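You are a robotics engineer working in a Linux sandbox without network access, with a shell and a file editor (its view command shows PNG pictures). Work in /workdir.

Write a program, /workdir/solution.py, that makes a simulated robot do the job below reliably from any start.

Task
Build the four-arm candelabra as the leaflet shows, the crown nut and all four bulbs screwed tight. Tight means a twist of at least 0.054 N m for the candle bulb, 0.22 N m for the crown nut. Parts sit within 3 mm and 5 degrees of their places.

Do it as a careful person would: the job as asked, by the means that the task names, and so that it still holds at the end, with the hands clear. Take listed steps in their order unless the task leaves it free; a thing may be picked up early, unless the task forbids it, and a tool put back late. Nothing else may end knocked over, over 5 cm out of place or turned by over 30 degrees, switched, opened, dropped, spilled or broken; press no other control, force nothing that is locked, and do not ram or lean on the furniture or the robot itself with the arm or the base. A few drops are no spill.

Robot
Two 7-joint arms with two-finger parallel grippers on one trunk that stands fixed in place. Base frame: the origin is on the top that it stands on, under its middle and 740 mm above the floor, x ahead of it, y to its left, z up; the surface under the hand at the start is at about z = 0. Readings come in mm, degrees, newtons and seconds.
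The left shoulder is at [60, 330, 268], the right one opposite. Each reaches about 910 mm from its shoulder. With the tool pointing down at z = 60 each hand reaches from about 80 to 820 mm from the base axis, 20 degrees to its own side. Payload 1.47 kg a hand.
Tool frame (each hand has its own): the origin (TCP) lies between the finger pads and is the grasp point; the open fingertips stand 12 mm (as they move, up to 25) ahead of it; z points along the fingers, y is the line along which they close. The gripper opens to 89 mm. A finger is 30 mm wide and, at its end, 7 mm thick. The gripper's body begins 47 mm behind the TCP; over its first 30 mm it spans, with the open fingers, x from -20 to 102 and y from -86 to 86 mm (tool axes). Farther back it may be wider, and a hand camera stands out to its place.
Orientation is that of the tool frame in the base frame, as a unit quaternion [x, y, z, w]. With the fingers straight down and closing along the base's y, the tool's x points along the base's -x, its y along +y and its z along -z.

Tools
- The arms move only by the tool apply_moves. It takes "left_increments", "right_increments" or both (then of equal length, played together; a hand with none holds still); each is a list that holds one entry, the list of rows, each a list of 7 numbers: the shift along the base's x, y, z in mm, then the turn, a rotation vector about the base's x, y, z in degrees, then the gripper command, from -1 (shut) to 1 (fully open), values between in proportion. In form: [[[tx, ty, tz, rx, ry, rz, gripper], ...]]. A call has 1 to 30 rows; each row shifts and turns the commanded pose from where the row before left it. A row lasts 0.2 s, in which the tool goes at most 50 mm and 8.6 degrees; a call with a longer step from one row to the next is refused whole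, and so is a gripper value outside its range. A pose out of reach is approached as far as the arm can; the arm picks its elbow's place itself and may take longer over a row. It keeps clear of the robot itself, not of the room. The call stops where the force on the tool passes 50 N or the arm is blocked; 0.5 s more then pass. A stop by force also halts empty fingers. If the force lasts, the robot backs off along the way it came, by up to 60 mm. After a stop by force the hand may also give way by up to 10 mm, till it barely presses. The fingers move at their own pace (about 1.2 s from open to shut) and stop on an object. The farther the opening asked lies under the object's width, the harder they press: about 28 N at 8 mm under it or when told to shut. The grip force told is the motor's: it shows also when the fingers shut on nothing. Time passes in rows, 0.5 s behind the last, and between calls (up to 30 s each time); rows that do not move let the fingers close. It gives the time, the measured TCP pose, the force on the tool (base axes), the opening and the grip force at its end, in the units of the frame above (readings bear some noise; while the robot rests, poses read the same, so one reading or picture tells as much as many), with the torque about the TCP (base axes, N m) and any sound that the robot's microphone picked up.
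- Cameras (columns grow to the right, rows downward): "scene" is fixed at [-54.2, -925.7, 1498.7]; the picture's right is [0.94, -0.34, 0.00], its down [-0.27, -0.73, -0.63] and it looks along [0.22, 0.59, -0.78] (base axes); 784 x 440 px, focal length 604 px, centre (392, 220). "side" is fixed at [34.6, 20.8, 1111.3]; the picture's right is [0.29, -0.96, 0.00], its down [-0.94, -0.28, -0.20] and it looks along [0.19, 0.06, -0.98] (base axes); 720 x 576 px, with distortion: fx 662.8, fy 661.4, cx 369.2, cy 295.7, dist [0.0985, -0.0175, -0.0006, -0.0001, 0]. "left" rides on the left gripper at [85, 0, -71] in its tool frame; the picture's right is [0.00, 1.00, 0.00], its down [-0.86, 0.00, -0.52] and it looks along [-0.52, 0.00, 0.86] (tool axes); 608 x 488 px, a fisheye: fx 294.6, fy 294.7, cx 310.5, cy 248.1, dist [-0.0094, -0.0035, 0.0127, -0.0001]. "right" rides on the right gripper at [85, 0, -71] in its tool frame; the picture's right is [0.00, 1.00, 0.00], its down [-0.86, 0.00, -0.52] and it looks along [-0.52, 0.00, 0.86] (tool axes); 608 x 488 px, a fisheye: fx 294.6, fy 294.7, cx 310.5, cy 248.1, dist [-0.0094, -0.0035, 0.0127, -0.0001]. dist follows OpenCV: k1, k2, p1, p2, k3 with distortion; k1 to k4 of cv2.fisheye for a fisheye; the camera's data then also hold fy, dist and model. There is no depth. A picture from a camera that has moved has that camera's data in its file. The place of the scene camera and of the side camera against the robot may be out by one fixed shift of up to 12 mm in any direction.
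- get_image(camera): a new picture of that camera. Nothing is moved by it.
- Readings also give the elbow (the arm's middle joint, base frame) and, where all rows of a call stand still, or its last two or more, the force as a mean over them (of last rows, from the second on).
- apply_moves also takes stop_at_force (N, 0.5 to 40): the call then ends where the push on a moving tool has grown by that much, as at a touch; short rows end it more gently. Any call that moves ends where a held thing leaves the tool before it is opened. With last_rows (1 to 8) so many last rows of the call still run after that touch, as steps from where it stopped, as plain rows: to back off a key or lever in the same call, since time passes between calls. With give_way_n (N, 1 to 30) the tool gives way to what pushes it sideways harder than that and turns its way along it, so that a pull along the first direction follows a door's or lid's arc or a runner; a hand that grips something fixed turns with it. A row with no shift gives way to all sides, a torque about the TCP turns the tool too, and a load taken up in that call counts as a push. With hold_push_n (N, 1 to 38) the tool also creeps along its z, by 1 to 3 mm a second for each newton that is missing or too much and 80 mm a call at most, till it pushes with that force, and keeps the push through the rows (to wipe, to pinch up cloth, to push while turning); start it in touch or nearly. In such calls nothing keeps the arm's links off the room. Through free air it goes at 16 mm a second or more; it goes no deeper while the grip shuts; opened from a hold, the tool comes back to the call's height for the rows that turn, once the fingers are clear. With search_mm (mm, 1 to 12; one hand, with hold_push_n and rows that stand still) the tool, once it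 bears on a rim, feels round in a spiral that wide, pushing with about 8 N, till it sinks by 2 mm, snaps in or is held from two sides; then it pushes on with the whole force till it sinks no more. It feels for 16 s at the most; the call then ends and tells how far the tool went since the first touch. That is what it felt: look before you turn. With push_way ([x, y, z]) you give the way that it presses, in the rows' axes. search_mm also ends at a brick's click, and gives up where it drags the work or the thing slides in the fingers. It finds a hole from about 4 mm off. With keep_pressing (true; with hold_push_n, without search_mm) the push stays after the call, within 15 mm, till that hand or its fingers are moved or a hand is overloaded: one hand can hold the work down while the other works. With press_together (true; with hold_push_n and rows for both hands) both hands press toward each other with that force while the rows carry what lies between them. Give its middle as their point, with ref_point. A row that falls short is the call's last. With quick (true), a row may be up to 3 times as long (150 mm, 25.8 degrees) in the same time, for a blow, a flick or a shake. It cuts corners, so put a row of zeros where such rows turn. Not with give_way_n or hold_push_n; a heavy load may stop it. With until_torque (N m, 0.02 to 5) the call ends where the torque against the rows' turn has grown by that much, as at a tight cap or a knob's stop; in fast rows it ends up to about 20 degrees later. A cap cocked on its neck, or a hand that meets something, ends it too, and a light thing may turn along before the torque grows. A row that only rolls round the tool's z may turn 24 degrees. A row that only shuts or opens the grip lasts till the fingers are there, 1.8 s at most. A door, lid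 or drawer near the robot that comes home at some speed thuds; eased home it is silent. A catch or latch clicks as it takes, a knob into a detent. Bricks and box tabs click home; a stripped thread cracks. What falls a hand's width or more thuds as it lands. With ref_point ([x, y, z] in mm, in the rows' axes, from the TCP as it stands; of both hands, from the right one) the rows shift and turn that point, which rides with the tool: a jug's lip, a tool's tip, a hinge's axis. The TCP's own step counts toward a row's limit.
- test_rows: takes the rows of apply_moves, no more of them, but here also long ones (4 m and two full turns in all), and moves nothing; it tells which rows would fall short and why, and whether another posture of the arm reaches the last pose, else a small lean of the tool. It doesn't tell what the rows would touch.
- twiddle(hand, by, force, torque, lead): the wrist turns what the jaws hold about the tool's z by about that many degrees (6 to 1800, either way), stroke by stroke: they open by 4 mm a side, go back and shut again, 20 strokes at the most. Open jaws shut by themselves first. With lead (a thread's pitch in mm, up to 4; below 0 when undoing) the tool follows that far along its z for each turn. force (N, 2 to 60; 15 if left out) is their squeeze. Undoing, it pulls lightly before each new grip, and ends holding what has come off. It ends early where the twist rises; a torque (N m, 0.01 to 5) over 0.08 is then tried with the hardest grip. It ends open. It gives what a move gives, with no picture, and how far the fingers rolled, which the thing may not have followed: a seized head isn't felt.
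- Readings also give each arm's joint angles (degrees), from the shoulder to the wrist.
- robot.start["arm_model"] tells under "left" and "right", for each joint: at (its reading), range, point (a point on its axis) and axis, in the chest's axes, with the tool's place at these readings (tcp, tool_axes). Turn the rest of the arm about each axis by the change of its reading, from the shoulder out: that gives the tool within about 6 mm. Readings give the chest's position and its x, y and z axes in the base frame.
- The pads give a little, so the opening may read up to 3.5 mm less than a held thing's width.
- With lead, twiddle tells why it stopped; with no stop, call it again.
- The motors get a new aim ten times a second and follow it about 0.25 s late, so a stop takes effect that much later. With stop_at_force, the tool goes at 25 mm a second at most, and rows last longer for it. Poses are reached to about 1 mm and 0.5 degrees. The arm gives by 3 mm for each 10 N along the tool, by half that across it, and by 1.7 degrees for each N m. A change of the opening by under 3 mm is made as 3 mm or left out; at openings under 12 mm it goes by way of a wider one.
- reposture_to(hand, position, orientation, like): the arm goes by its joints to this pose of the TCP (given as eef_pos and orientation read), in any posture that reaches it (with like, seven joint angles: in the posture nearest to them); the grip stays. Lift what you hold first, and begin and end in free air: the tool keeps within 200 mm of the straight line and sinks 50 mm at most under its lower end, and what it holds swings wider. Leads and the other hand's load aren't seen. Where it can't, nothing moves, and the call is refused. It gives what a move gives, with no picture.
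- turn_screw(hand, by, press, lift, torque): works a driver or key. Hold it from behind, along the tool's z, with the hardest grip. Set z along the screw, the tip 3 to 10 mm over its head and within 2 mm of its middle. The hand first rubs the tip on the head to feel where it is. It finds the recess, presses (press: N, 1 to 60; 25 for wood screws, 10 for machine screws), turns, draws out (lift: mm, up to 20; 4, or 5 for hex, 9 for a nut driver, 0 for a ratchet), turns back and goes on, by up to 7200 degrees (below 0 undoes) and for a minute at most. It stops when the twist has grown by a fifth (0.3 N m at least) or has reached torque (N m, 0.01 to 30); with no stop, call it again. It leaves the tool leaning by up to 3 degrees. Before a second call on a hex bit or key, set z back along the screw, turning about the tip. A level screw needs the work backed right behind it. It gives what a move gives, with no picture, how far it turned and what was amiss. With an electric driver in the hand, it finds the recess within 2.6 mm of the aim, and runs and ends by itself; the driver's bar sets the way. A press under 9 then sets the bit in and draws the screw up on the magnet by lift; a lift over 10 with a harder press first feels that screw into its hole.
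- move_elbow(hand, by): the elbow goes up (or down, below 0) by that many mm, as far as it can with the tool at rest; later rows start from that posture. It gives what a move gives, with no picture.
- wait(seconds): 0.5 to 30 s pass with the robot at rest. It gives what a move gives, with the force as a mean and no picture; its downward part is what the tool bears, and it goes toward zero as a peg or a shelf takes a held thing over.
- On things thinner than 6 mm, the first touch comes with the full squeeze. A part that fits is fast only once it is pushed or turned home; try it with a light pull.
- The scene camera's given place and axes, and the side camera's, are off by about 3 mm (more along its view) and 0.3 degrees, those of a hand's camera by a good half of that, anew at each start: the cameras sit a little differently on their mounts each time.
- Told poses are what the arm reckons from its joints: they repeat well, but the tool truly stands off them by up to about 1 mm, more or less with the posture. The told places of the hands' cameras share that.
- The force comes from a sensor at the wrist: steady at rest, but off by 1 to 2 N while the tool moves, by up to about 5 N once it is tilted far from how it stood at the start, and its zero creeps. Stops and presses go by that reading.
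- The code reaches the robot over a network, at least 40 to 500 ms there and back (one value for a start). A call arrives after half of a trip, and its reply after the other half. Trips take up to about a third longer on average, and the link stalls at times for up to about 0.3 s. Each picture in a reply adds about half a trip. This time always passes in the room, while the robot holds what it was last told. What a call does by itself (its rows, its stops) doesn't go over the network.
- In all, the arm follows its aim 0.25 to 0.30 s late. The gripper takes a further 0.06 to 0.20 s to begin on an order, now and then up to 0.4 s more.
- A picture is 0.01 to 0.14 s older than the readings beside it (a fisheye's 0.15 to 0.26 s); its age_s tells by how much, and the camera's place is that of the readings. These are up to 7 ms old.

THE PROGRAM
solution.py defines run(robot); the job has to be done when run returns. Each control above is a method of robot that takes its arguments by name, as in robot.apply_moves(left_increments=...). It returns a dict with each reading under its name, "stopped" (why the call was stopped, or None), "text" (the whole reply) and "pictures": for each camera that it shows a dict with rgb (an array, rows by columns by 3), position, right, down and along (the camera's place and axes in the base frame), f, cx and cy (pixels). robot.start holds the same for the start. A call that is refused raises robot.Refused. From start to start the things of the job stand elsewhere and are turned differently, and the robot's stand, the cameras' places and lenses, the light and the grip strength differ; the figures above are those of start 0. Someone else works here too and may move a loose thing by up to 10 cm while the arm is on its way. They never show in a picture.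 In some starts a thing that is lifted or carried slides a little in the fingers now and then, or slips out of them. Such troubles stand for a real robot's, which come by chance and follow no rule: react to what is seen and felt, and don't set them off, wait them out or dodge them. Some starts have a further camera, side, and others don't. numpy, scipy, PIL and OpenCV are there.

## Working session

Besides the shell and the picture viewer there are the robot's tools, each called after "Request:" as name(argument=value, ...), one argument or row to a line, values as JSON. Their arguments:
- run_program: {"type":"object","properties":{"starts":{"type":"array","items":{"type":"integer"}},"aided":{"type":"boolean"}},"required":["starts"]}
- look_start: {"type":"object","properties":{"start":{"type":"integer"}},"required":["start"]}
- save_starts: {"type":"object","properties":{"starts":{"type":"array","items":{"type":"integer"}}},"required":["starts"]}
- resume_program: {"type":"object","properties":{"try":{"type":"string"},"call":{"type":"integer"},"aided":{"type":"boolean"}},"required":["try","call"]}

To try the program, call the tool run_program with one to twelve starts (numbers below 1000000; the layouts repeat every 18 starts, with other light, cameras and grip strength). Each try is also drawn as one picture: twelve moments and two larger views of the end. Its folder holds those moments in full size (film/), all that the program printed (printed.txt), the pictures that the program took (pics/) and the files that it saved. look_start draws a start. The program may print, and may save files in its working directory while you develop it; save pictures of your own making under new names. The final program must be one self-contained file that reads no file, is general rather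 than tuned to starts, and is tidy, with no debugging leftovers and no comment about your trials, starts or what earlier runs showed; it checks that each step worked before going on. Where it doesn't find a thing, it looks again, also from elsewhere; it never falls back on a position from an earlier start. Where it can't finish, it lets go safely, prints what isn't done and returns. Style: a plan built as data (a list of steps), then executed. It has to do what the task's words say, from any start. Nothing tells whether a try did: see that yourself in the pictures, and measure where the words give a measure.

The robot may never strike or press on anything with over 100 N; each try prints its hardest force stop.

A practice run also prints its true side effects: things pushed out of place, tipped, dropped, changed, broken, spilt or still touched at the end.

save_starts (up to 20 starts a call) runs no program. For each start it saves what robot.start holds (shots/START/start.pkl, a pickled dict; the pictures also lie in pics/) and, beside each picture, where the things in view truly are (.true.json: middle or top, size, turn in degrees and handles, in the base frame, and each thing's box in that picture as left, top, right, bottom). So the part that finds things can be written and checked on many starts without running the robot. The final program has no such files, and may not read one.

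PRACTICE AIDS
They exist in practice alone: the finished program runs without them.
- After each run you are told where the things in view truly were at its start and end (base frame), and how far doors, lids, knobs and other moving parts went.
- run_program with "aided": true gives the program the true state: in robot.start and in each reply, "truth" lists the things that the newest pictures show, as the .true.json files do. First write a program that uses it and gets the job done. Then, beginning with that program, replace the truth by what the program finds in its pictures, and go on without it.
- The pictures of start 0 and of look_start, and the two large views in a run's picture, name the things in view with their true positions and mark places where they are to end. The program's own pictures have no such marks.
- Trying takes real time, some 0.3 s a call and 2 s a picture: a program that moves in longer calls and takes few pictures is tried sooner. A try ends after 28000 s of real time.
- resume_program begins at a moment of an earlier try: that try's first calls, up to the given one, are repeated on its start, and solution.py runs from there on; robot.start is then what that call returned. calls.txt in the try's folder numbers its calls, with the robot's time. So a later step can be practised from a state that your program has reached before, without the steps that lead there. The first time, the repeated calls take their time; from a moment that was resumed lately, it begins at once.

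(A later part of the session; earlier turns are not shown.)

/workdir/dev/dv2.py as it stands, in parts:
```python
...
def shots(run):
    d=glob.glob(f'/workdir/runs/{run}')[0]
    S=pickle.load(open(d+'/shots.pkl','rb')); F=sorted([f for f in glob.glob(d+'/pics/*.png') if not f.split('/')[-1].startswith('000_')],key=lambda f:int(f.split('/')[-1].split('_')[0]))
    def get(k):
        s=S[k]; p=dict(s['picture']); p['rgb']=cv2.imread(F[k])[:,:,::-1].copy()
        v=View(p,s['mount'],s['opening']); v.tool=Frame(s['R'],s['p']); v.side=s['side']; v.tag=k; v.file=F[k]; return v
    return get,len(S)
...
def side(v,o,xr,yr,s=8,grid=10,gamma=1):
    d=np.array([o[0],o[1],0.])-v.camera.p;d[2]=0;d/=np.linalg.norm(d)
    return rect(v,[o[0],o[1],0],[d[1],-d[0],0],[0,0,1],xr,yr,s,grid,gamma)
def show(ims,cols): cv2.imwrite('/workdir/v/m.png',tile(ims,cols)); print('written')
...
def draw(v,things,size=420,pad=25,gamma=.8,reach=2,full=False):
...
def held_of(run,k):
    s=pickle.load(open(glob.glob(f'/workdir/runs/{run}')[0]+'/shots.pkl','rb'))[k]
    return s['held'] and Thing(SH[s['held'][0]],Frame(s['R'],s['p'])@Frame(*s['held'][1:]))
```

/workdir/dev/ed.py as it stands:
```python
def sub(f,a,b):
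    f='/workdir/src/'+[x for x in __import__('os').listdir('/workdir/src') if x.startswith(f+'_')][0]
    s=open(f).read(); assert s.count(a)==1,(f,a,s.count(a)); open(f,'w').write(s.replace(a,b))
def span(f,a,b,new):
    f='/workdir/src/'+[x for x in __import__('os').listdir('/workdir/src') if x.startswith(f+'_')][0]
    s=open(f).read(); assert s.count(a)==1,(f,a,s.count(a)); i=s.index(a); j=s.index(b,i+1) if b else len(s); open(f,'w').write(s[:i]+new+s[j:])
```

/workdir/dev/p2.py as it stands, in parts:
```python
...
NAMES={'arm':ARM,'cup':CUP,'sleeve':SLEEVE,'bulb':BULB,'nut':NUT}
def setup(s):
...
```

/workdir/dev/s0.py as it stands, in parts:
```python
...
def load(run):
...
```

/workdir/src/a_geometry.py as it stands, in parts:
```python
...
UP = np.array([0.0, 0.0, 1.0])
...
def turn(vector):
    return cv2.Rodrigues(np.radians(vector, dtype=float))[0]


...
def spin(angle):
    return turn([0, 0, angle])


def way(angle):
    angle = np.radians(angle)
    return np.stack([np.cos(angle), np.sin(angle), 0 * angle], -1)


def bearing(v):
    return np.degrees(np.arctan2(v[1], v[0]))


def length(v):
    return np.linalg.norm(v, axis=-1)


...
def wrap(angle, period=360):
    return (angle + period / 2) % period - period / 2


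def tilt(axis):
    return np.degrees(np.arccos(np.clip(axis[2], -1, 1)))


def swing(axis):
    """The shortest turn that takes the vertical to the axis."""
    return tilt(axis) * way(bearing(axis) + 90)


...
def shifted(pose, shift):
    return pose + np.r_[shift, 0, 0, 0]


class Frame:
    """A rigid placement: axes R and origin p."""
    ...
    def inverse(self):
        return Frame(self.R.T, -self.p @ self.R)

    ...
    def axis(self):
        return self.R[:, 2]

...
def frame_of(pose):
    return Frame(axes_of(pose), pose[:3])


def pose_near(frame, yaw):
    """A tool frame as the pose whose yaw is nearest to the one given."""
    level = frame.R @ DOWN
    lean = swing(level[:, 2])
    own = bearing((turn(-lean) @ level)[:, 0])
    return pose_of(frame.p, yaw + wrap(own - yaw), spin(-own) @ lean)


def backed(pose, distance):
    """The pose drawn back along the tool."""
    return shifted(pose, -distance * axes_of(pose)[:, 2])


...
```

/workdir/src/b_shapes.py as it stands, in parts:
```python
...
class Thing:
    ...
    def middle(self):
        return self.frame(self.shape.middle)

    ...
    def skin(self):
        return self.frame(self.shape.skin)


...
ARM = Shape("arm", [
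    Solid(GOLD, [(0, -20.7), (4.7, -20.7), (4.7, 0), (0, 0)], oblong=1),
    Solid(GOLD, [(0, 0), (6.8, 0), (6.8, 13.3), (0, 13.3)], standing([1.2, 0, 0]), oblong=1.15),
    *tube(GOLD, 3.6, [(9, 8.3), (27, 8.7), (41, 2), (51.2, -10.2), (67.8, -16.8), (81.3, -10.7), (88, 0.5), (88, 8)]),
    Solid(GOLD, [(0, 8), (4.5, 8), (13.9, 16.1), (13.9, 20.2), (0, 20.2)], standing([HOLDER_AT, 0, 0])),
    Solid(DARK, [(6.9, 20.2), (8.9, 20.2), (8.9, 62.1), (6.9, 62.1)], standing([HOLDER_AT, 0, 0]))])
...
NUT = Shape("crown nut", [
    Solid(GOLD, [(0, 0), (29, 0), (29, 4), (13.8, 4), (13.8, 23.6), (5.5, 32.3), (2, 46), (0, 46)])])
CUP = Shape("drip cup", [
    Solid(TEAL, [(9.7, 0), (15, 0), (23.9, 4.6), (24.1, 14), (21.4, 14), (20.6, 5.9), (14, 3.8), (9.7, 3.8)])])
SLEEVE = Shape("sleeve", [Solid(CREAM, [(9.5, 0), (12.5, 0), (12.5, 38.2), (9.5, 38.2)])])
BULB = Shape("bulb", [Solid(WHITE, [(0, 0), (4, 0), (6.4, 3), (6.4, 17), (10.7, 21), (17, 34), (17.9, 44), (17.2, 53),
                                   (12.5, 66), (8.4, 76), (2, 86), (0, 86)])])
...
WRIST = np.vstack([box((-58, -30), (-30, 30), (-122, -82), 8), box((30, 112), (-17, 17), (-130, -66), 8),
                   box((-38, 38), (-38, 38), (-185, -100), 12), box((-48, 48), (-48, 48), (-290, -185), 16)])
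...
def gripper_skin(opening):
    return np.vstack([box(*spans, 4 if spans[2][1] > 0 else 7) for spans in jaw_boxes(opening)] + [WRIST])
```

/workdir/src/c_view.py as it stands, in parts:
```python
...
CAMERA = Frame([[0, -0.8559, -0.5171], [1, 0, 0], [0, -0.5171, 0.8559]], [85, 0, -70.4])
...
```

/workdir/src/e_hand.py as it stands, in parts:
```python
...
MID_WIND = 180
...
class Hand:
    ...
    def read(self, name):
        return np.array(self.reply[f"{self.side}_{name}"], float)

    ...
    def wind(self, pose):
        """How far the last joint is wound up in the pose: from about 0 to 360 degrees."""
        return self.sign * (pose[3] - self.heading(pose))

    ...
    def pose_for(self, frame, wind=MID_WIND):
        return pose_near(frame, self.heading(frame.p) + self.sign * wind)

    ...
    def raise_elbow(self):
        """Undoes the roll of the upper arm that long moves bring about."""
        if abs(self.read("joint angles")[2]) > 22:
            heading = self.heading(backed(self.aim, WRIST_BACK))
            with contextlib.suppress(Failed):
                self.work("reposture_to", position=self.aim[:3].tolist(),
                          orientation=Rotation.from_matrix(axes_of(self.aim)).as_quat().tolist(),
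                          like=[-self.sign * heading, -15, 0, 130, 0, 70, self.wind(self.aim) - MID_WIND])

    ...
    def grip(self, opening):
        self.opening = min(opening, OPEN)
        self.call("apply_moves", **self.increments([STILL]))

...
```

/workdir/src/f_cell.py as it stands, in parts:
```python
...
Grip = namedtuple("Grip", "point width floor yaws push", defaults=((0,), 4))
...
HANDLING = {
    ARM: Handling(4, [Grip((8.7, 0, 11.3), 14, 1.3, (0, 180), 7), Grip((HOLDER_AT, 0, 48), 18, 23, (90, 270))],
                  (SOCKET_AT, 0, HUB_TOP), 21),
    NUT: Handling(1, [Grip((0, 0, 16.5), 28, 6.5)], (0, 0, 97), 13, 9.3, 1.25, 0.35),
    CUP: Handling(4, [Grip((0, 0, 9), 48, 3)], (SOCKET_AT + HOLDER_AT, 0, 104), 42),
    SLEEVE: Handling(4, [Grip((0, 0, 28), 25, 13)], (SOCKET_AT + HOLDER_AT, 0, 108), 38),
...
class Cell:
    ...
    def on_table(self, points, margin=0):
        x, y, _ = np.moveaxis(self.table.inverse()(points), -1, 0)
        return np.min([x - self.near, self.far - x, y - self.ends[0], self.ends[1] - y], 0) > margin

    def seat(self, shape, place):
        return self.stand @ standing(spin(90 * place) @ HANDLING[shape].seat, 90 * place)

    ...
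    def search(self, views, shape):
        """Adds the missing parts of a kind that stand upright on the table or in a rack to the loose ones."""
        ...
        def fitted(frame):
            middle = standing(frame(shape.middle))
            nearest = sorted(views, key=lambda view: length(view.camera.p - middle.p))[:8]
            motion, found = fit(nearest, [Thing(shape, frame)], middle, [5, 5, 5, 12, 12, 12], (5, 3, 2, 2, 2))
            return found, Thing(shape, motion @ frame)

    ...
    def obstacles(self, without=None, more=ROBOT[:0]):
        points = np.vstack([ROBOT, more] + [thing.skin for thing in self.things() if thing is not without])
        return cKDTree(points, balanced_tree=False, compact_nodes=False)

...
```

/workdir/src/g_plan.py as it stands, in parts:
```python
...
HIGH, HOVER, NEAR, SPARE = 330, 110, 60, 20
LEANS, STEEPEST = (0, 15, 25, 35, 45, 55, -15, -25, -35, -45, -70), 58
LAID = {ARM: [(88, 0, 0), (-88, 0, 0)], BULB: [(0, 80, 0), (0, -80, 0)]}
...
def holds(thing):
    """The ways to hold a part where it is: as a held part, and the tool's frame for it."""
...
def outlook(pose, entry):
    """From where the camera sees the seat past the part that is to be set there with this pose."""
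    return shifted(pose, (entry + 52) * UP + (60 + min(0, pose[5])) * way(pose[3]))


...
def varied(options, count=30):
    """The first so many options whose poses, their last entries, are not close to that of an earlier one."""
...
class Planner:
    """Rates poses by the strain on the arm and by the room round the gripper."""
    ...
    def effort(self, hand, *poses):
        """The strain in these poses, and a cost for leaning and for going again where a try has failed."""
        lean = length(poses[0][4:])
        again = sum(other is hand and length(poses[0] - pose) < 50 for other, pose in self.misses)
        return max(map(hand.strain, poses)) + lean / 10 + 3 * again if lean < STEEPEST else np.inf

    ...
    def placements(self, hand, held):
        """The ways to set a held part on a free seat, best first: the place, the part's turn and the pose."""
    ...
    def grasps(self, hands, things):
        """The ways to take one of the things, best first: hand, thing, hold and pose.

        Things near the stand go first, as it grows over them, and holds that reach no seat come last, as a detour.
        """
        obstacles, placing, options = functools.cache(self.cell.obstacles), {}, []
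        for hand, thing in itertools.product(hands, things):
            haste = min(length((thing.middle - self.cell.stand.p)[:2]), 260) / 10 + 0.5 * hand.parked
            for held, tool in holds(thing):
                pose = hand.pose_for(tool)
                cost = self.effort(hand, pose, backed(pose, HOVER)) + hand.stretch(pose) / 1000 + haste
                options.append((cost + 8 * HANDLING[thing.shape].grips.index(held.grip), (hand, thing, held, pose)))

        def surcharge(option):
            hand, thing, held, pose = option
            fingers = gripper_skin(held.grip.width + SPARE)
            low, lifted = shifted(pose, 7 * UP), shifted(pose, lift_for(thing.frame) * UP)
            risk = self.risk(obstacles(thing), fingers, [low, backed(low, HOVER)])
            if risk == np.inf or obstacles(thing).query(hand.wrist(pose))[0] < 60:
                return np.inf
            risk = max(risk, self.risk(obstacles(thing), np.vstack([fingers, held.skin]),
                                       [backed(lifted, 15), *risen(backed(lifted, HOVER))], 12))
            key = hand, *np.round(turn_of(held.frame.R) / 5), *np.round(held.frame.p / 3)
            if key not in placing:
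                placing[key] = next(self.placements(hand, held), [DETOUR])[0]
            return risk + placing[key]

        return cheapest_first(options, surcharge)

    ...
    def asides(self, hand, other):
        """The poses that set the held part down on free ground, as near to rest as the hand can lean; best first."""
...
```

```bash
cd /workdir/dev; cat > t1.py <<'E'
from dv2 import *
ims=[]
for run,ks in (('028_start11',(38,42,45)),('028_start14',(37,40,48))):
    get,n=shots(run)
    for k in ks:
        v=get(k); t=held_of(run,k)
        ims.append(draw(v,[t],size=400,pad=30))
show(ims,3)
E
python3 t1.py; awk '/STEP set on the crown/{p=1} /STEP set on drip cup 1/{p=0} p' ../runs/028_start15/log.txt | grep -B9 "TOUCH" | cut -c1-230 | head -12;  grep -h "twidd" ../runs/028_start1[23]/log.txt | cut -c1-300 | sed -n '3,4p;15,16p'
```

```text
written
   GAUGE 49 crown nut 0.69 [-0.1 -0.   0. ] [ 0.1 -0.   0. ]
   TRACK 0.82 [-0.4 -0.2  0. ] 0.05
   SIGHT 0.81 [0.  0.1 0. ]
   . 416.8 r apply [362.4 102.3 162.6  14.7   1.1  -0.7] F [ 0.1  0.3 -1.5] Mz -0.02 w 29.1 j [  61   14   -7  111    2   54 -142]  
   # pic 50
   GAUGE 50 crown nut 0.72 [-0.1 -0.   0. ] [ 0. -0. -0.]
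   SIGHT 0.77 [-0.   0.3  0. ]
   . 419.4 r apply [362.1 102.9 144.3  14.7   1.1  -0.7] F [ 0.1  0.2 -1.4] Mz -0.02 w 29.1 j [  61   15   -6  112    3   51 -142]  
   . 421.7 r apply [362.6 102.2 137.2  14.7   1.1  -0.7] F [ 0.1 -0.1 -0.2] Mz -0.02 w 29.1 j [  64   16   -9  113    4   50 -142] {'stop_at_force': 2.5} {'stopped': "stopped in row 8 (right hand): the force on the tool changed by
   TOUCH [0.4 0.1 9.7]
   . 806.1 l twidd [307.5  -7.7 127.7  35.7  -0.2   0.2] F [0.1 0.5 0.2] Mz 0.01 w 43.7 j [ 30  -2  24 136   1  45 -91] {'by': 1080, 'lead': 1.25, 'torque': 0.35} {'stopped': 'the twist at the wrist rose to the torque asked for', 'fingers rolled': 145.0, 'strokes': 3}
   . 818.8 l twidd [307.6  -7.7 127.6  31.5   0.1   0.2] F [0.1 0.4 0.2] Mz 0.0 w 41.5 j [ 30  -1  24 136   1  45 -96] {'by': 1080, 'lead': 1.25, 'torque': 0.35} {'stopped': 'the twist at the wrist rose to the torque asked for', 'fingers rolled': 1.0, 'strokes': 2}
   . 635.1 r twidd [ 256.    22.8  128.6 -185.5    0.1    0.5] F [-0.4  0.3  0.2] Mz 0.03 w 41.6 j [ 28  -5  33 140   3  45  64] {'by': 1080, 'lead': 1.25, 'torque': 0.35} {'stopped': 'the twist at the wrist rose to the torque asked for', 'head pan, tilt': [14.2, 66.5], 'fingers rolled': 121.0, 'str
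   . 647.8 r twidd [ 255.9   22.8  128.5 -192.4    0.1    0.5] F [-0.3  0.2  0. ] Mz 0.02 w 41.9 j [ 28  -5  34 140   3  45  71] {'by': 1080, 'lead': 1.25, 'torque': 0.35} {'stopped': 'the twist at the wrist rose to the torque asked for', 'head pan, tilt': [14.2, 66.5], 'fingers rolled': 1.0, 'strok
```

View /workdir/v/m.png

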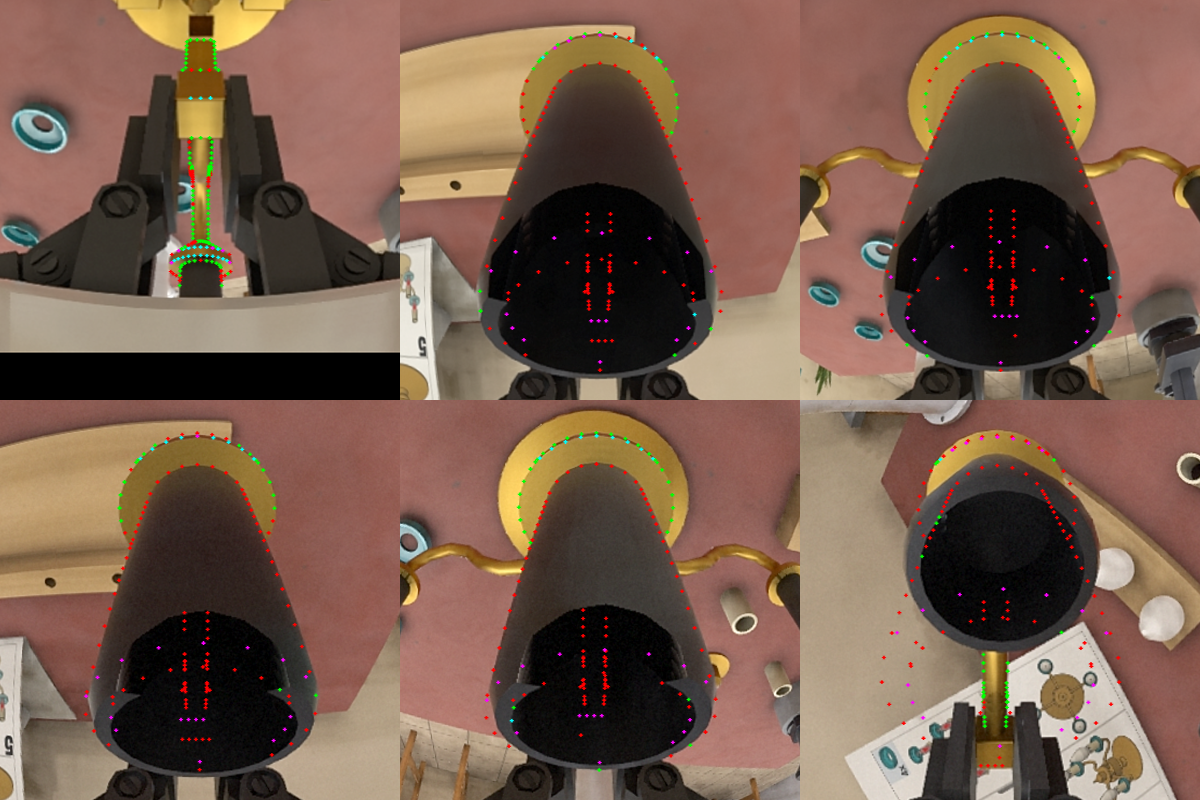

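```bash
cd /workdir/dev; grep -h "^TAKE arm" ../runs/02[1258]_start*/log.txt | awk '{print $(NF-1)}' | tr -d ']' | awk '{printf "%d\n", ($1>=0?$1+2.5:$1-2.5)/5}' | sort -n | uniq -c | tr '\n' ';'; echo; head -c 1500 ../runs/028_start15/calls.txt; grep -i twiddle ../runs/028_start15/calls.txt | head -4 | cut -c1-400; cat > t2.py <<'E'
from p2 import *
for s in (11,14):
    c,hands=setup(s); P=Planner(c)
    for h in hands: h.parked=True
    A=sorted([t for t in c.loose if t.shape is ARM],key=lambda t:-t.middle[1])
    for t in A[1:]: c.loose.remove(t)
    worst=min(range(4),key=lambda k:abs(wrap(c.seat(ARM,k).yaw+25)))
    for k in range(4):
        if k!=worst: c.fitted[ARM,k]=0
    for cost,(h,th,held,pose) in itertools.islice(P.grasps(hands,A[:1]),9):
        pl=next(P.placements(h,held),None)
        print(s,round(cost,1),h.side,held.grip.width,pose,round(h.wind(pose)),pl and (round(pl[0],1),pl[1][2],round(h.wind(pl[1][2]))),'cam',round(length(held.skin-CAMERA.p).min()),'wr',round(cKDTree(WRIST).query(held.skin)[0].min()))
E
python3 t2.py
```

```text
      1 -5;      8 -3;     67 0;     13 1;
1 1.2 s wait
2 2.4 s wait
3 3.3 s apply_moves
4 3.5 s test_rows
5 7.2 s apply_moves
6 10.1 s apply_moves
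7 11.9 s reposture_to
8 12.1 s test_rows
9 13.4 s apply_moves
10 15.5 s reposture_to
11 15.7 s test_rows
12 18.8 s apply_moves
13 22.8 s apply_moves
14 24.2 s reposture_to
15 24.4 s test_rows
16 25.9 s apply_moves
17 26.0 s get_image
18 26.4 s test_rows
19 29.3 s apply_moves
20 29.4 s test_rows
21 30.8 s apply_moves
22 30.9 s get_image
23 31.2 s test_rows
24 33.8 s apply_moves
25 33.9 s test_rows
26 35.3 s apply_moves
27 35.4 s get_image
28 35.7 s test_rows
29 38.8 s apply_moves
30 40.4 s reposture_to
31 40.6 s test_rows
32 41.9 s apply_moves
33 42.1 s get_image
34 43.7 s reposture_to
35 43.9 s test_rows
36 46.4 s apply_moves
37 46.6 s test_rows
38 47.9 s apply_moves
39 48.1 s get_image
40 48.4 s test_rows
41 50.9 s apply_moves
42 52.6 s reposture_to
43 52.8 s test_rows
44 54.1 s apply_moves
45 54.3 s get_image
46 55.3 s apply_moves
47 55.5 s test_rows
48 58.4 s apply_moves
49 61.7 s apply_moves
50 63.3 s reposture_to
51 63.4 s test_rows
52 64.8 s apply_moves
53 64.9 s test_rows
54 68.7 s apply_moves
55 68.8 s test_rows
56 70.1 s apply_moves
57 70.3 s get_image
58 70.5 s test_rows
59 73.6 s apply_moves
60 73.8 s test_rows
61 75.1 s apply_moves
62 75.3 s get_image
63 75.6 s test_rows
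64 78.9 s apply_moves
65 79.1 s test_rows
66 80.5 s apply_moves
67 80.6 s get_image
68 80.9 s test_rows
69 84.0 s apply_moves
70 85.6 s reposture_to
71 85.8 s test_rows
72 87.1 s apply_moves
73295 488.6 s twiddle
296 551.7 s twiddle
297 594.8 s twiddle
298 623.1 s twiddle
11 35.4 left 14 [454.52 522.56  64.95 350.     0.   -17.  ] 324 (np.float64(4.8), array([385.98, 104.12, 113.29, 157.  ,   0.  , -15.  ]), 192) cam 18 wr 12
11 35.8 left 14 [455.7  522.35  61.69 170.     0.     2.  ] 144 (np.float64(6.4), array([384.99, 104.55, 109.99, -23.  ,   0.  ,   0.  ]), 12) cam 109 wr 48
11 36.4 left 18 [376.01 536.4   95.63  80.    -2.    -0.  ] 47 (np.float64(1.4), array([458.34,  73.41, 146.74, 247.  ,   0.  ,   0.  ]), 280) cam 104 wr 70
11 36.4 left 18 [376.01 536.4   95.63 260.     2.    -0.  ] 227 (np.float64(1.4), array([458.34,  73.41, 146.74,  67.  ,   0.  ,   0.  ]), 100) cam 104 wr 70
11 37.1 left 14 [453.51 522.74  66.06 350.     0.   -27.  ] 324 (np.float64(5.2), array([386.89, 103.74, 114.44, 157.  ,   0.  , -25.  ]), 192) cam 20 wr 3
11 37.6 left 14 [456.6  522.19  65.02 170.    -0.   -13.  ] 144 (np.float64(7.2), array([384.04, 104.95, 113.29, -23.  ,  -0.  , -15.  ]), 12) cam 106 wr 72
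11 38.6 left 14 [452.2  522.97  66.28 350.     0.   -37.  ] 324 (np.float64(5.9), array([388.11, 103.22, 114.71, 157.  ,   0.  , -35.  ]), 192) cam 25 wr 2
11 39.0 left 14 [454.52 522.56  64.95 170.     0.    17.  ] 144 (np.float64(8.4), array([385.98, 104.12, 113.29, -23.  ,  -0.  ,  15.  ]), 12) cam 116 wr 31
11 39.1 left 18 [375.82 535.35  95.87 260.26   2.02  14.99] 227 (np.float64(2.9), array([458.75,  74.39, 146.97,  67.  ,  -0.  ,  15.  ]), 100) cam 106 wr 72
14 35.7 left 14 [736.82 418.44  64.95 312.     0.   -17.  ] 305 (np.float64(4.8), array([406.55, 168.15, 113.29, 155.  ,   0.  , -15.  ]), 180) cam 18 wr 12
14 36.5 left 18 [683.47 477.68  95.63 222.     2.    -0.  ] 209 (np.float64(1.3), array([477.79, 134.93, 146.74,  65.  ,   0.  ,   0.  ]), 90) cam 104 wr 70
14 37.3 left 14 [736.13 419.2   66.06 312.    -0.   -27.  ] 304 (np.float64(5.2), array([407.44, 167.74, 114.44, 155.  ,  -0.  , -25.  ]), 180) cam 20 wr 3
14 37.5 left 18 [683.47 477.68  95.63  42.    -2.    -0.  ] 29 (np.float64(1.3), array([477.79, 134.93, 146.74, 245.  ,   0.  ,   0.  ]), 270) cam 104 wr 70
14 38.8 left 14 [735.24 420.19  66.28 312.     0.   -37.  ] 304 (np.float64(5.8), array([408.64, 167.18, 114.71, 155.  ,   0.  , -35.  ]), 180) cam 25 wr 2
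14 38.9 left 14 [737.62 417.55  61.69 132.    -0.     2.  ] 125 (np.float64(7.9), array([405.57, 168.61, 109.99, -25.  ,   0.  ,   0.  ]), 0) cam 109 wr 48
14 39.3 left 18 [682.67 476.98  95.87 222.26   2.02  14.99] 209 (np.float64(2.8), array([478.24, 135.9 , 146.97,  65.  ,  -0.  ,  15.  ]), 90) cam 106 wr 72
14 40.1 left 18 [682.67 476.98  95.87  42.26  -2.02 -14.99] 29 (np.float64(2.8), array([478.24, 135.9 , 146.97, 245.  ,   0.  , -15.  ]), 270) cam 104 wr 69
14 40.6 left 14 [736.82 418.44  64.95 132.     0.    17.  ] 125 (np.float64(9.8), array([406.55, 168.15, 113.29, -25.  ,  -0.  ,  15.  ]), 0) cam 116 wr 31
```

```bash
cd /workdir/dev; cat > t2.py <<'E'
from p2 import *
for s in (11,):
    c,hands=setup(s); P=Planner(c)
    for h in hands: h.parked=True
    A=sorted([t for t in c.loose if t.shape is ARM],key=lambda t:-t.middle[1])
    for t in A[1:]: c.loose.remove(t)
    worst=min(range(4),key=lambda k:abs(wrap(c.seat(ARM,k).yaw+25)))
    for k in range(4):
        if k!=worst: c.fitted[ARM,k]=0
    h=hands[0]
    for held,tool in holds(A[0]):
        pose=h.pose_for(tool)
        if held.grip.width==14 and abs(pose[5])<30:
            pl=next(P.placements(h,held),None)
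            print(pose,P.effort(h,pose,backed(pose,HOVER)),pl and pl[0],'cam',round(length(held.skin-CAMERA.p).min()),'wr',round(cKDTree(WRIST).query(held.skin)[0].min()))
E
python3 t2.py; grep -h "^TAKE arm" ../runs/02[125]_start*/log.txt | tail -36 | awk '{print $(NF-3),$(NF-1)}' | tr '\n' ';'
```

```text
[455.7  522.35  61.69 170.     0.     2.  ] 0.1999999999999947 6.396339960583678 cam 109 wr 48
[454.52 522.56  64.95 170.     0.    17.  ] 1.6999999999999986 8.374305299342911 cam 116 wr 31
[453.51 522.74  66.06 170.     0.    27.  ] 2.6999999999999993 8.415113718945985 cam 121 wr 18
[456.6  522.19  65.02 170.    -0.   -13.  ] 1.2999999999999996 7.192519890436504 cam 106 wr 72
[457.45 522.04  66.2  170.    -0.   -23.  ] 2.2999999999999994 None cam 104 wr 77
[455.7  522.35  61.69 350.     0.    -2.  ] 0.1999999999999947 None cam 34 wr 30
[456.6  522.19  65.02 350.     0.    13.  ] 1.4368579577154812 None cam 58 wr 53
[457.45 522.04  66.2  350.     0.    23.  ] 2.6203541862674626 None cam 73 wr 68
[454.52 522.56  64.95 350.     0.   -17.  ] 1.6999999999999988 4.830900836707026 cam 18 wr 12
[453.51 522.74  66.06 350.     0.   -27.  ] 2.6999999999999993 5.2390901770650995 cam 20 wr 3
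180.9 2.6];181.2 2.6];0.1 ];171.8 1.9];-188.6 2.3];171.5 2.4];171.6 2.4];185.7 1.8];185.9 2.1];185.6 2.1];185.8 2.2];169.2 2.1];169.3 2.5];169. 2.8];169.2 2.7];177.8 1.7];177.9 2.1];180.7 2.1];180.8 2.2];180.6 2.2];187.2 2.2];187.1 1.8];187.1 2.1];187.1 2.2];178. 2.1];177.9 2.1];177.9 2.2];177.9 2.2];180.8 1.9];0.1 ];180.9 1.9];180.7 2.3];187.3 1.9];0.2 ];186.9 2.2];187.3 2.4];
```

```bash
cd /workdir/dev; cat >> t2.py <<'E'
    ob=c.obstacles()
    for held,tool in holds(A[0]):
        pose=h.pose_for(tool)
        if held.grip.width==14 and abs(pose[5]+2)<1:
            p=h.pose_for(c.seat(ARM,worst)@held.frame.inverse()); print(p,P.effort(h,p,outlook(p,21),backed(p,NEAR)))
            f=gripper_skin(34)
            for q,b in ((shifted(p,7*UP),f),(shifted(p,43*UP),f),(shifted(p,43*UP),held.skin),(outlook(p,21),held.skin),(shifted(p,58*UP+30*way(p[3])),held.skin)):
                pts=frame_of(q)(b); d,i=ob.query(pts); k=d.argmin(); print(q,d[k],b[k],c.stand.inverse()(ob.data[i[k]]))
E
python3 t2.py | tail -6
```

```text
[384.99 104.55 109.99 157.     0.     0.  ] 0.0
[384.99 104.55 116.99 157.     0.     0.  ] 6.574479416431529 [-16.   -24.5   19.97] [ 6.8  25.33 97.3 ]
[384.99 104.55 152.99 157.     0.     0.  ] 26.73030419023998 [-16.   -17.    23.79] [  1.75   2.44 110.  ]
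[384.99 104.55 152.99 157.     0.     0.  ] 12.527216727741799 [-13.02  -1.17  46.69] [  4.     0.13 104.17]
[329.76 127.99 182.99 157.     0.     0.  ] 34.598574555325996 [47.48 -0.57 41.9 ] [  1.75   2.44 110.  ]
[357.37 116.27 167.99 157.     0.     0.  ] 11.635221449416095 [-3.62  3.53 46.69] [ -1.75  -2.44 110.  ]
```

```bash
cd /workdir/dev; cat > t3.py <<'E'
import re,glob,numpy as np,pickle
for f in sorted(glob.glob('../runs/02[1258]_start*/log.txt')):
    L=open(f).read().split('\n'); out=[]
    for i,l in enumerate(L):
        if l.startswith('SET arm'):
            p=[float(x) for x in re.search(r'\[(.*?)\]',l).group(1).split()]
            w=p[3]-np.degrees(np.arctan2(p[1]-330,p[0]-60))
            if abs(w-180)>135:
                j=next((k for k in range(i,min(i+60,len(L))) if 'TOUCH' in L[k]),None)
                out.append('%d %s'%(w,j and re.search(r'j (\[.*?\])',L[j-1]).group(1)))
    print(f[8:20],out)
st=pickle.load(open('../shots/11/start.pkl','rb'))
print([j['range'] for j in st['arm_model']['left']['joints']] if 'joints' in st['arm_model']['left'] else st['arm_model']['left'].keys())
E
python3 t3.py
```

```text
Traceback (most recent call last):
  File "/workdir/dev/t3.py", line 10, in <module>
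    out.append('%d %s'%(w,j and re.search(r'j (\[.*?\])',L[j-1]).group(1)))
                                ^^^^^^^^^^^^^^^^^^^^^^^^^^^^^^^^^^^^^^
AttributeError: 'NoneType' object has no attribute 'group'
```

```bash
cd /workdir/dev; sed -i "s/out.append('%d %s'%(w,j and re.search(r'j (\\\\\[.\*?\\\\\])',L\[j-1\]).group(1)))/m=j and re.search(r'j (\\\\[.*?\\\\])',L[j-1]); out.append('%d %s'%(w,m and m.group(1)))/" t3.py; python3 t3.py
```

```text
021_start1/l ['19 None']
021_start2/l ['338 None']
022_start10/ ['-2 None']
022_start3/l ['12 None']
022_start4/l ['34 None', '-139 None']
022_start5/l ['21 None']
022_start6/l ['334 None']
022_start7/l ['0 None']
022_start8/l []
022_start9/l ['1 None']
025_start7/l ['-1 [ -17   11   70  130  -16   46 -169]']
025_start8/l ['21 [  35   -4    7  139   -1   44 -158]']
025_start9/l ['0 [ -38   21   89  134  -27   48 -159]']
028_start0/l ['333 [ 34  -4  11 142   2  43 151]']
028_start11/ []
028_start12/ []
028_start13/ ['21 [  47   -6    8  142    3   45 -161]']
028_start14/ []
028_start15/ ['338 [ 10  -2  28 140   3  41 155]']
028_start16/ ['29 [  69    0  -17  136    1   45 -152]']
028_start17/ ['331 [ 36  12  11 123  -1  46 152]']
dict_keys(['at', 'range', 'point', 'axis', 'slides', 'tcp', 'tool_axes'])
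```

```bash
cd /workdir/dev; python3 - <<'E'
from ed import *
sub('f',"Grip((8.7, 0, 11.3), 14, 1.3, (0, 180), 7)","Grip((8.7, 0, 11.3), 14, 1.3, push=7)")
sub('g',"cost + 8 * HANDLING","cost + 20 * HANDLING")
sub('e',"0, 70, self.wind(self.aim) - MID_WIND])","0, 70,\n                                np.clip(self.wind(self.aim) - MID_WIND, -165, 165)])")
E
grep -h LOCATE ../runs/027*/log.txt | head; cat > m1.py <<'E'
from p2 import *
import collections
ORDER=(ARM,NUT,CUP,SLEEVE,BULB)
LIE={ARM:[(86,0,0),(-86,0,0)],SLEEVE:[(0,90,0)],BULB:[(0,74,0)]}
_S={}
def scene(s,shape,rng):
    if s not in _S: _S[s]=setup(s)
    c0,hands=_S[s]; c=copy.copy(c0); c.loose=list(c0.loose); c.fitted={}
    for sh in ORDER:
        n=HANDLING[sh].count if sh is not shape else rng.integers(0,4)
        for p in rng.permutation(HANDLING[sh].count)[:n]: c.fitted[sh,int(p)]=0
        mine=[t for t in c.loose if t.shape is sh]
        for t in mine[:n+(sh is shape)]: c.loose.remove(t)
        if sh is shape: origin=mine[min(n,len(mine)-1)].middle; break
    ob=c.obstacles()
    while True:
        spot=(origin+rng.uniform()*(c.stand.p-origin)+rng.normal(0,70,3))*[1,1,0]
        R=spin(rng.uniform(0,360))@turn(LIE[shape][rng.integers(len(LIE[shape]))])
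        t=Thing(shape,Frame(R,spot-R@shape.middle)); t.frame.p[2]-=t.skin[:,2].min()
        if c.on_table(spot,60) and ob.query(t.skin)[0].min()>3 and length(spot-c.stand.p)>85 and all(abs(f.frame.inverse()(spot)[:2]/f.shape.skin.max(0)[:2]).max()>1 for f in c.furniture.values()): break
    c.loose.append(t)
    for h in hands: h.parked=True; h.held=None
    return c,hands,t
def trial(c,hands,t,rounds=3):
    P=Planner(c); out=''
    for r in range(rounds):
        g=next(P.grasps(hands,[t]),None)
        if g is None: return out+'N',None
        cost,(h,th,held,pose)=g
        pl=next(P.placements(h,held),None)
        if pl: return out+'D',(h.side[0],pose[4:].round(),pl[1][2][4:].round(),round(cost))
        c.loose.remove(t); h.held=held; h.reply=dict(h.reply); h.reply[h.side+'_width']=held.width
        a=next(P.asides(h,hands[h is hands[0]]),None); h.held=None
        if a is None: return out+'A',None
        f=frame_of(a[1][-1])@held.frame; out+='d'
        t=settled(Thing(t.shape,f)); c.loose.append(t)
    return out,None
def settled(t):
    f=t.frame; up=f.axis*np.sign(f.axis[2])
    if t.shape is SLEEVE and tilt(up)<28: R=np.eye(3)
    elif t.shape is ARM: R=turn(-swing(f.R[:,1]*np.sign(f.R[2,1])))@f.R
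    else: R=spin(bearing(f.axis))@turn(LIE[t.shape][0])
    n=Thing(t.shape,Frame(R,t.middle-R@t.shape.middle)); n.frame.p[2]-=n.skin[:,2].min(); return n
if __name__=='__main__':
    shape=NAMES[sys.argv[1]]; rng=np.random.default_rng(1); res=collections.Counter(); t0=time.time()
    for k in range(int(sys.argv[2])):
        c,hands,t=scene(k%18,shape,rng); m=t.middle.round(); near=c.obstacles(t).query(t.skin)[0].min()
        r,info=trial(c,hands,t); res[r]+=1
        if len(sys.argv)>3 and not r.endswith('D'): print(k,r,m,round(near),round(length((m-c.stand.p)[:2])),info,flush=True)
    print(shape.name,dict(res),'%.0fs'%(time.time()-t0))
E
(python3 m1.py sleeve 36; python3 m1.py arm 36) > /tmp/a.txt 2>&1 & python3 m1.py bulb 36; wait; cat /tmp/a.txt
```

```text
bulb {'N': 22, 'D': 11, 'dD': 3} 152s
sleeve {'dD': 6, 'N': 22, 'D': 7, 'ddD': 1} 173s
arm {'N': 27, 'dD': 2, 'D': 6, 'ddd': 1} 148s
```

```bash
cd /workdir/dev; python3 - <<'E'
from ed import *
sub('g',"LEANS, STEEPEST = (0, 15, 25, 35, 45, 55, -15, -25, -35, -45, -70), 58","LEANS, STEEPEST = (0, 15, 25, 35, 45, 55, 70, 90, -15, -25, -35, -45, -55, -70, -90), 58")
E
(python3 m1.py sleeve 36 v; python3 m1.py arm 36 v) > /tmp/a.txt 2>&1 & python3 m1.py bulb 36 v; wait; cat /tmp/a.txt
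```

```text
0 N [ 375. -206.   19.] 3 290 None
1 N [205. -36.  19.] 38 131 None
3 N [196.  -1.  19.] 20 108 None
4 N [325. -87.  19.] 31 119 None
6 N [ 393. -118.   19.] 17 208 None
8 N [305. -15.  19.] 7 95 None
9 N [228. -94.  19.] 54 150 None
10 N [313. -58.  19.] 37 140 None
13 N [276. -74.  19.] 13 99 None
15 N [284.  -8.  19.] 47 136 None
16 N [298. 111.  19.] 13 103 None
18 N [358. -64.  19.] 40 147 None
20 N [ 314. -103.   19.] 37 126 None
21 N [173. -54.  19.] 61 154 None
25 N [ 355. -236.   19.] 15 241 None
27 N [ 469. -142.   19.] 9 221 None
29 N [351. -23.  19.] 49 139 None
31 N [151.  85.  19.] 8 121 None
32 N [335.  84.  19.] 17 107 None
34 N [291. -88.  19.] 8 96 None
bulb {'N': 20, 'D': 11, 'dD': 5} 165s
3 N [ 325. -361.   13.] 16 399 None
4 N [233. -88.  13.] 20 103 None
8 N [ 354. -172.   13.] 14 244 None
10 N [ 377. -107.   13.] 25 174 None
11 N [301.  18.  13.] 27 113 None
12 N [196. -92.  13.] 47 139 None
14 N [ 49. -83.  13.] 30 423 None
16 N [143. -12.  13.] 54 148 None
17 N [340. -71.  13.] 13 96 None
18 N [335. -17.  13.] 6 97 None
20 N [246. -89.  13.] 36 131 None
23 N [ 306. -275.   13.] 7 284 None
24 N [394. -97.  13.] 25 188 None
31 N [195. -57.  13.] 8 100 None
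32 N [311.  93.  13.] 21 111 None
sleeve {'dD': 13, 'N': 15, 'D': 8} 218s
1 ddd [328. 112.  14.] 5 126 None
2 ddd [167. 110.  14.] 21 170 None
4 N [296. 148.  14.] 12 141 None
5 ddd [276. 143.  14.] 10 138 None
6 N [240.  69.  14.] 27 118 None
7 N [229. 176.  14.] 11 198 None
8 N [259. 169.  14.] 5 128 None
9 N [213. 185.  14.] 19 195 None
10 ddd [255. -10.  14.] 13 143 None
12 N [235. 104.  14.] 4 133 None
14 N [507. 266.  14.] 7 154 None
15 N [191. 259.  14.] 4 232 None
16 N [244. 166.  14.] 33 165 None
17 N [314. 166.  14.] 5 144 None
19 ddd [270. 100.  14.] 17 131 None
20 N [603. 243.  14.] 27 364 None
22 N [210. 117.  14.] 6 116 None
23 N [268. 295.  14.] 9 289 None
25 N [544. 202.  14.] 34 296 None
26 ddd [302. 340.  14.] 15 271 None
27 ddd [220. 110.  14.] 25 134 None
29 N [340. 238.  14.] 5 123 None
33 N [304. 239.  14.] 14 148 None
34 N [310. 148.  14.] 18 141 None
35 N [239. 141.  14.] 12 141 None
arm {'dD': 5, 'ddd': 7, 'N': 18, 'D': 6} 201s
```

```bash
cd /workdir/dev; cat > m2.py <<'E'
from m1 import *
shape=NAMES[sys.argv[1]]; tot=collections.Counter(); bad=[]
for s in range(0,18,2):
    c,hands=setup(s); c.loose=[t for t in c.loose if ORDER.index(t.shape)>ORDER.index(shape)]
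    for last in range(4):
        c.fitted={(sh,p):0 for sh in ORDER[:ORDER.index(shape)+1] for p in range(HANDLING[sh].count) if (sh,p)!=(shape,last)}
        P=Planner(c); got=set()
        for lie in LIE[shape]:
            t=Thing(shape,Frame(turn(lie),[300,0,0])); t.frame.p[2]-=t.skin[:,2].min(); seen=set(); mine=set()
            for held,tool in holds(t):
                pick=round(pose_near(tool,0)[5]); rel=round(pose_near(held.frame.inverse(),0)[5])
                if (pick,rel) in seen or abs(rel)>58 or tool(WRIST)[:,2].min()<5: continue
                seen.add((pick,rel))
                for h in hands:
                    if next(P.placements(h,held),None): mine.add((h.side[0],pick,rel))
            for g in mine: tot[g]+=1
            if not mine: bad.append((s,last,lie))
print(shape.name,sorted(tot.items()),bad)
E
(python3 m2.py sleeve; python3 m2.py arm) > /tmp/a.txt 2>&1 & python3 m2.py bulb; wait; cat /tmp/a.txt
```

```text
bulb [(('l', -39, 35), 36), (('l', -29, 45), 36), (('l', -19, 55), 36), (('l', 19, -55), 36), (('l', 29, -45), 36), (('l', 39, -35), 36), (('l', 49, -25), 36), (('r', -39, 35), 36), (('r', -29, 45), 36), (('r', -19, 55), 36), (('r', 19, -55), 36), (('r', 29, -45), 36), (('r', 39, -35), 36), (('r', 49, -25), 36)] []
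sleeve [(('l', -35, 55), 36), (('l', 35, -55), 36), (('l', 45, -45), 36), (('l', 55, -35), 36), (('r', -35, 55), 36), (('r', 35, -55), 36), (('r', 45, -45), 36), (('r', 55, -35), 36)] []
arm [(('l', -41, 45), 45), (('l', -31, 55), 34), (('l', 31, -55), 36), (('l', 41, -45), 50), (('l', 51, -35), 56), (('r', -41, 45), 30), (('r', -31, 55), 24), (('r', 31, -55), 26), (('r', 41, -45), 37), (('r', 51, -35), 46)] [(0, 3, (-86, 0, 0)), (2, 3, (-86, 0, 0)), (4, 1, (86, 0, 0)), (4, 2, (86, 0, 0)), (4, 2, (-86, 0, 0)), (4, 3, (-86, 0, 0)), (6, 3, (-86, 0, 0)), (8, 1, (86, 0, 0)), (12, 0, (-86, 0, 0)), (12, 2, (86, 0, 0)), (14, 0, (-86, 0, 0)), (14, 2, (86, 0, 0)), (16, 1, (86, 0, 0)), (16, 3, (-86, 0, 0))]
```

```bash
cd /workdir/dev; grep -B14 "no free ground" ../runs/028_start14/log.txt | head -16 | cut -c1-250; cat > t4.py <<'E'
from p2 import *
for s in (14,11,3):
    c,hands=setup(s); P=Planner(c); h=hands[0]
    t=[t for t in c.loose if t.shape is ARM][0]; c.loose.remove(t)
    h.held=next(holds(t))[0]; h.reply=dict(h.reply); h.reply['left_width']=14
    print(s,[(round(k,1),p[0].round()) for k,p in itertools.islice(varied(P.asides(h,hands[1])),3)])
E
python3 t4.py
```

```text
   TOUCH [ 1.5  0.7 20.5]
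   . 444.0 l apply [739.2 418.5  85.5 311.5  -0.1 -15.1] F [-0.8  0.3  6. ] Mz -0.01 w 14.0 j [-155  -66  114   72   75   76   89] {'give_way_n': 1.5, 'hold_push_n': 7, 'push_way': [0, 0, -1]} {'hardest press of base, trunk or arm so far': '51 N'}
   PRESSED [ 1.7  1.  20.5]
   . 448.8 l apply [738.2 420.6  78.2 311.6  -0.3 -14.5] F [ 0.7 -0.6  0. ] Mz 0.0 w 14.0 j [-155  -67  114   72   75   76   89] {'search_mm': 2.5, 'hold_push_n': 7, 'push_way': [0, 0, -1]} {'stopped': 'stopped in row 3 (left hand): it sank and bears
   SEARCHED [ 0.5  3.2 13.1]
   . 450.4 l apply [737.7 418.3  91.  311.5  -0.4 -14.7] F [ 0.7 -0.6 -1.7] Mz -0.01 w 14.0 j [-155  -66  113   72   75   77   90]  {'hardest press of base, trunk or arm so far': '51 N'}
   . 452.7 l apply [738.  419.1  85.  311.4  -0.3 -14.9] F [ 0.3 -0.6 -0.6] Mz 0.0 w 14.0 j [-155  -67  114   72   75   77   89] {'stop_at_force': 2.5} {'stopped': "stopped in row 8 (left hand): the force on the tool changed by as much as was asked; 
   TOUCH [ 0.4  1.6 20. ]
   . 454.8 l apply [738.3 419.4  84.9 311.4  -0.2 -15.1] F [-1.  -1.1  5.6] Mz 0.0 w 14.0 j [-155  -67  114   73   75   76   89] {'give_way_n': 1.5, 'hold_push_n': 7, 'push_way': [0, 0, -1]} {'hardest press of base, trunk or arm so far': '51 N'}
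   PRESSED [ 0.8  1.8 19.9]
   . 459.5 l apply [737.1 420.9  78.  311.7  -0.3 -14.1] F [ 0.3 -0.2  0. ] Mz 0.02 w 14.0 j [-155  -68  113   72   75   76   90] {'search_mm': 2.5, 'hold_push_n': 7, 'push_way': [0, 0, -1]} {'stopped': 'stopped in row 3 (left hand): it sank and bear
   SEARCHED [-0.8  3.7 12.8]
   . 462.0 l apply [736.6 420.9 102.9 311.7  -0.3 -14.2] F [ 0.6 -0.5 -1.7] Mz -0.01 w 14.0 j [-155  -66  112   72   74   78   90] {'stop_at_force': 8} {'hardest press of base, trunk or arm so far': '51 N'}
   . 464.1 l apply [719.3 438.9 199.3 311.7  -0.3 -14.1] F [ 0.4 -0.1 -1.5] Mz -0.01 w 14.0 j [-155  -58  107   69   69   87   92]  {'hardest press of base, trunk or arm so far': '51 N'}
FAILED set in arm 4 there is no free ground for the arm
--
14 [(np.float64(38.0), array([-239.,  -21.,   46.,    0.,   15.,    0.])), (np.float64(38.0), array([-239.,  -19.,   46.,    0.,  -15.,    0.])), (np.float64(38.0), array([-227.,  -49.,   46.,   45.,   15.,    0.]))]
11 [(np.float64(38.0), array([149.,  -7.,  46., 135.,  15.,  -0.])), (np.float64(38.0), array([187.,   9.,  46., 225.,  15.,   0.])), (np.float64(38.0), array([189.,  -7.,  46., 135.,  15.,  -0.]))]
3 [(np.float64(39.3), array([ 491., -287.,   46.,   45.,  -15.,    0.])), (np.float64(40.0), array([159., -99.,  46., 180.,  15.,  -0.])), (np.float64(40.3), array([149., -73.,  46., 225., -15.,  -0.]))]
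```

```bash
cd /workdir; grep -c "hardest press" runs/02[5-8]*/log.txt | grep -v ":0"; n=$(grep -n "hardest press" runs/028_start14/log.txt | head -1 | cut -d: -f1); sed -n "$((n-22)),$((n+8))p" runs/028_start14/log.txt | sed 's/F \[[^]]*\] Mz [-0-9.]* //' | cut -c1-260 | sed "s/{'position.*'like'/like/"; grep -c unreachable runs/028*/log.txt
```

```text
runs/028_start14/log.txt:337
TAKE arm left [712.6 446.   54.8] [738.  417.7  64.9 311.8  -0.1 -17.3] 35.51
   . 276.9 l apply [350.6 192.9 165.9 155.   -1.1  -0.2] w 34.4 j [  8 -26  18 151   8  54  -6]  
   . 283.2 l apply [715.6 443.  169.2 311.6  -0.2 -17.6] w 34.4 j [-13  36  -2  80  20  58 107]  
   . 284.6 l apply [715.5 442.6 169.3 311.6  -0.2 -17.6] w 34.4 j [-13  35  -2  80  20  58 107]  
   # pic 35
   MEASURE 0.55 [744.3 409.5  36. ] [ -2.8   1.1 131.4]
   . 286.5 l apply [724.9 431.  121.7 311.5   0.  -17.1] w 34.4 j [-11  40  -2  81  20  53 107]  
   # pic 36
   MEASURE 0.62 [744.3 409.9  36. ] [ -2.7   1.  131.5]
   . 290.3 l apply [737.  418.   64.7 311.5   0.  -17.1] w 34.4 j [-12  46   1  80  20  47 108] {'stop_at_force': 6} 
   . 291.8 l apply [737.  417.9  64.6 311.5   0.  -17.1] w 14.0 j [-12  46   1  80  20  47 108]  
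   . 293.4 l apply [736.7 417.6  92.1 311.5   0.  -17.1] w 14.0 j [-11  44   0  79  19  50 109]  
   . 295.5 l apply [714.9 442.  198.3 311.6   0.  -17.1] w 14.0 j [-13  34  -2  78  18  62 109]  
   # pic 37
   GAUGE 37 arm 0.22 [-0.3  0.   0. ] [ 0.1 -0.   0. ]
   . 298.4 r apply [ 322.4 -234.4  329.8 -154.5   -0.1   -0.3] w 0.0 j [ 42 -41 -15 134 -10  87   6]  
   . 304.7 l apply [550.2 144.  269.5 156.1 -22.7  -8.6] w 14.0 j [ 10  19  24  88 -28  89  15]  
   . 306.4 l repos [550.  142.8 269.8 156.  -22.4  -8.5] w 14.0 j [ 47  18 -20  89 -16  84   6] {'position': [550.2315323770569, 143.73327818588754, 269.85], 'orientation': [0.9563282330502002, -0.20429394366257997, -0.03211043886955597, -0.20656528016459347],
   . 312.1 l apply [300.4  30.8 270.3  -0.1 -45.3  -0.2] w 14.0 j [  95  -64  -57  158  -33   34 -115]  
   . 314.2 l repos [300.4  30.  270.   -0.2 -44.8  -0.1] w 14.0 j [  67  -42  -27  158   27   33 -158] {'position': [300.11999999999995, 30.240000000000002, 270.09000000000003], 'orientation': [0.00030019328459924026, 0.9235950011338807, -0.38336939550174665, 
   . 315.6 l apply [299.2  30.6 269.7   0.4 -45.5   0.3] w 14.0 j [  67  -43  -27  158   28   32 -158]  
   . 322.6 r apply [ 301.8 -115.6  329.    -5.4   14.2   -0.4] w 0.0 j [  86  -51  -34  137  -21   76 -112]  {'stopped': 'stopped in row 27 (right hand): the arm was blocked (forearm on something outside); the commanded pose is now the measured one', 'the righ
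   . 324.3 r repos [ 301.8 -115.5  328.8   -5.3   14.2   -0.3] w 0.0 j [  44  -39   -7  137    6   72 -138] {'position': [301.8, -115.52499999999999, 328.97], 'orientation': [0.04701175440808686, 0.9912478429449779, 0.12303076153605683, 0.009002250844101741], 
   . 325.9 r apply [ 299.4 -145.2  330.2    0.    15.1   -0.2] w 0.0 j [  44  -43  -11  139    5   75 -146]  {'hardest press of base, trunk or arm so far': '51 N'}
   . 327.3 r apply [ 300.4 -144.8  330.3   -0.    14.9   -0.2] w 0.0 j [  44  -43  -11  138    5   75 -146]  {'hardest press of base, trunk or arm so far': '51 N'}
   # pic 38
   # pic 39
   ASIDE 38 0.83 [-0.1 -0.  -0.1] [ 0.   0.1 -0. ]
   OWN 39 0.27 [-0.2  0.1 -0.4] [0.  0.1 0.1]
SET arm 0 [406.9 168.  111.8 154.9  -0.1 -15. ] 4.94
   . 331.1 r apply [ 323.  -234.1  330.4  -25.2   -0.1    0.1] w 0.0 j [  32  -40   -8  134   -5   86 -128]  {'hardest press of base, trunk or arm so far': '51 N'}
runs/028_start0/log.txt:0
runs/028_start11/log.txt:0
runs/028_start12/log.txt:0
runs/028_start13/log.txt:0
runs/028_start14/log.txt:0
runs/028_start15/log.txt:0
runs/028_start16/log.txt:0
runs/028_start17/log.txt:0
```

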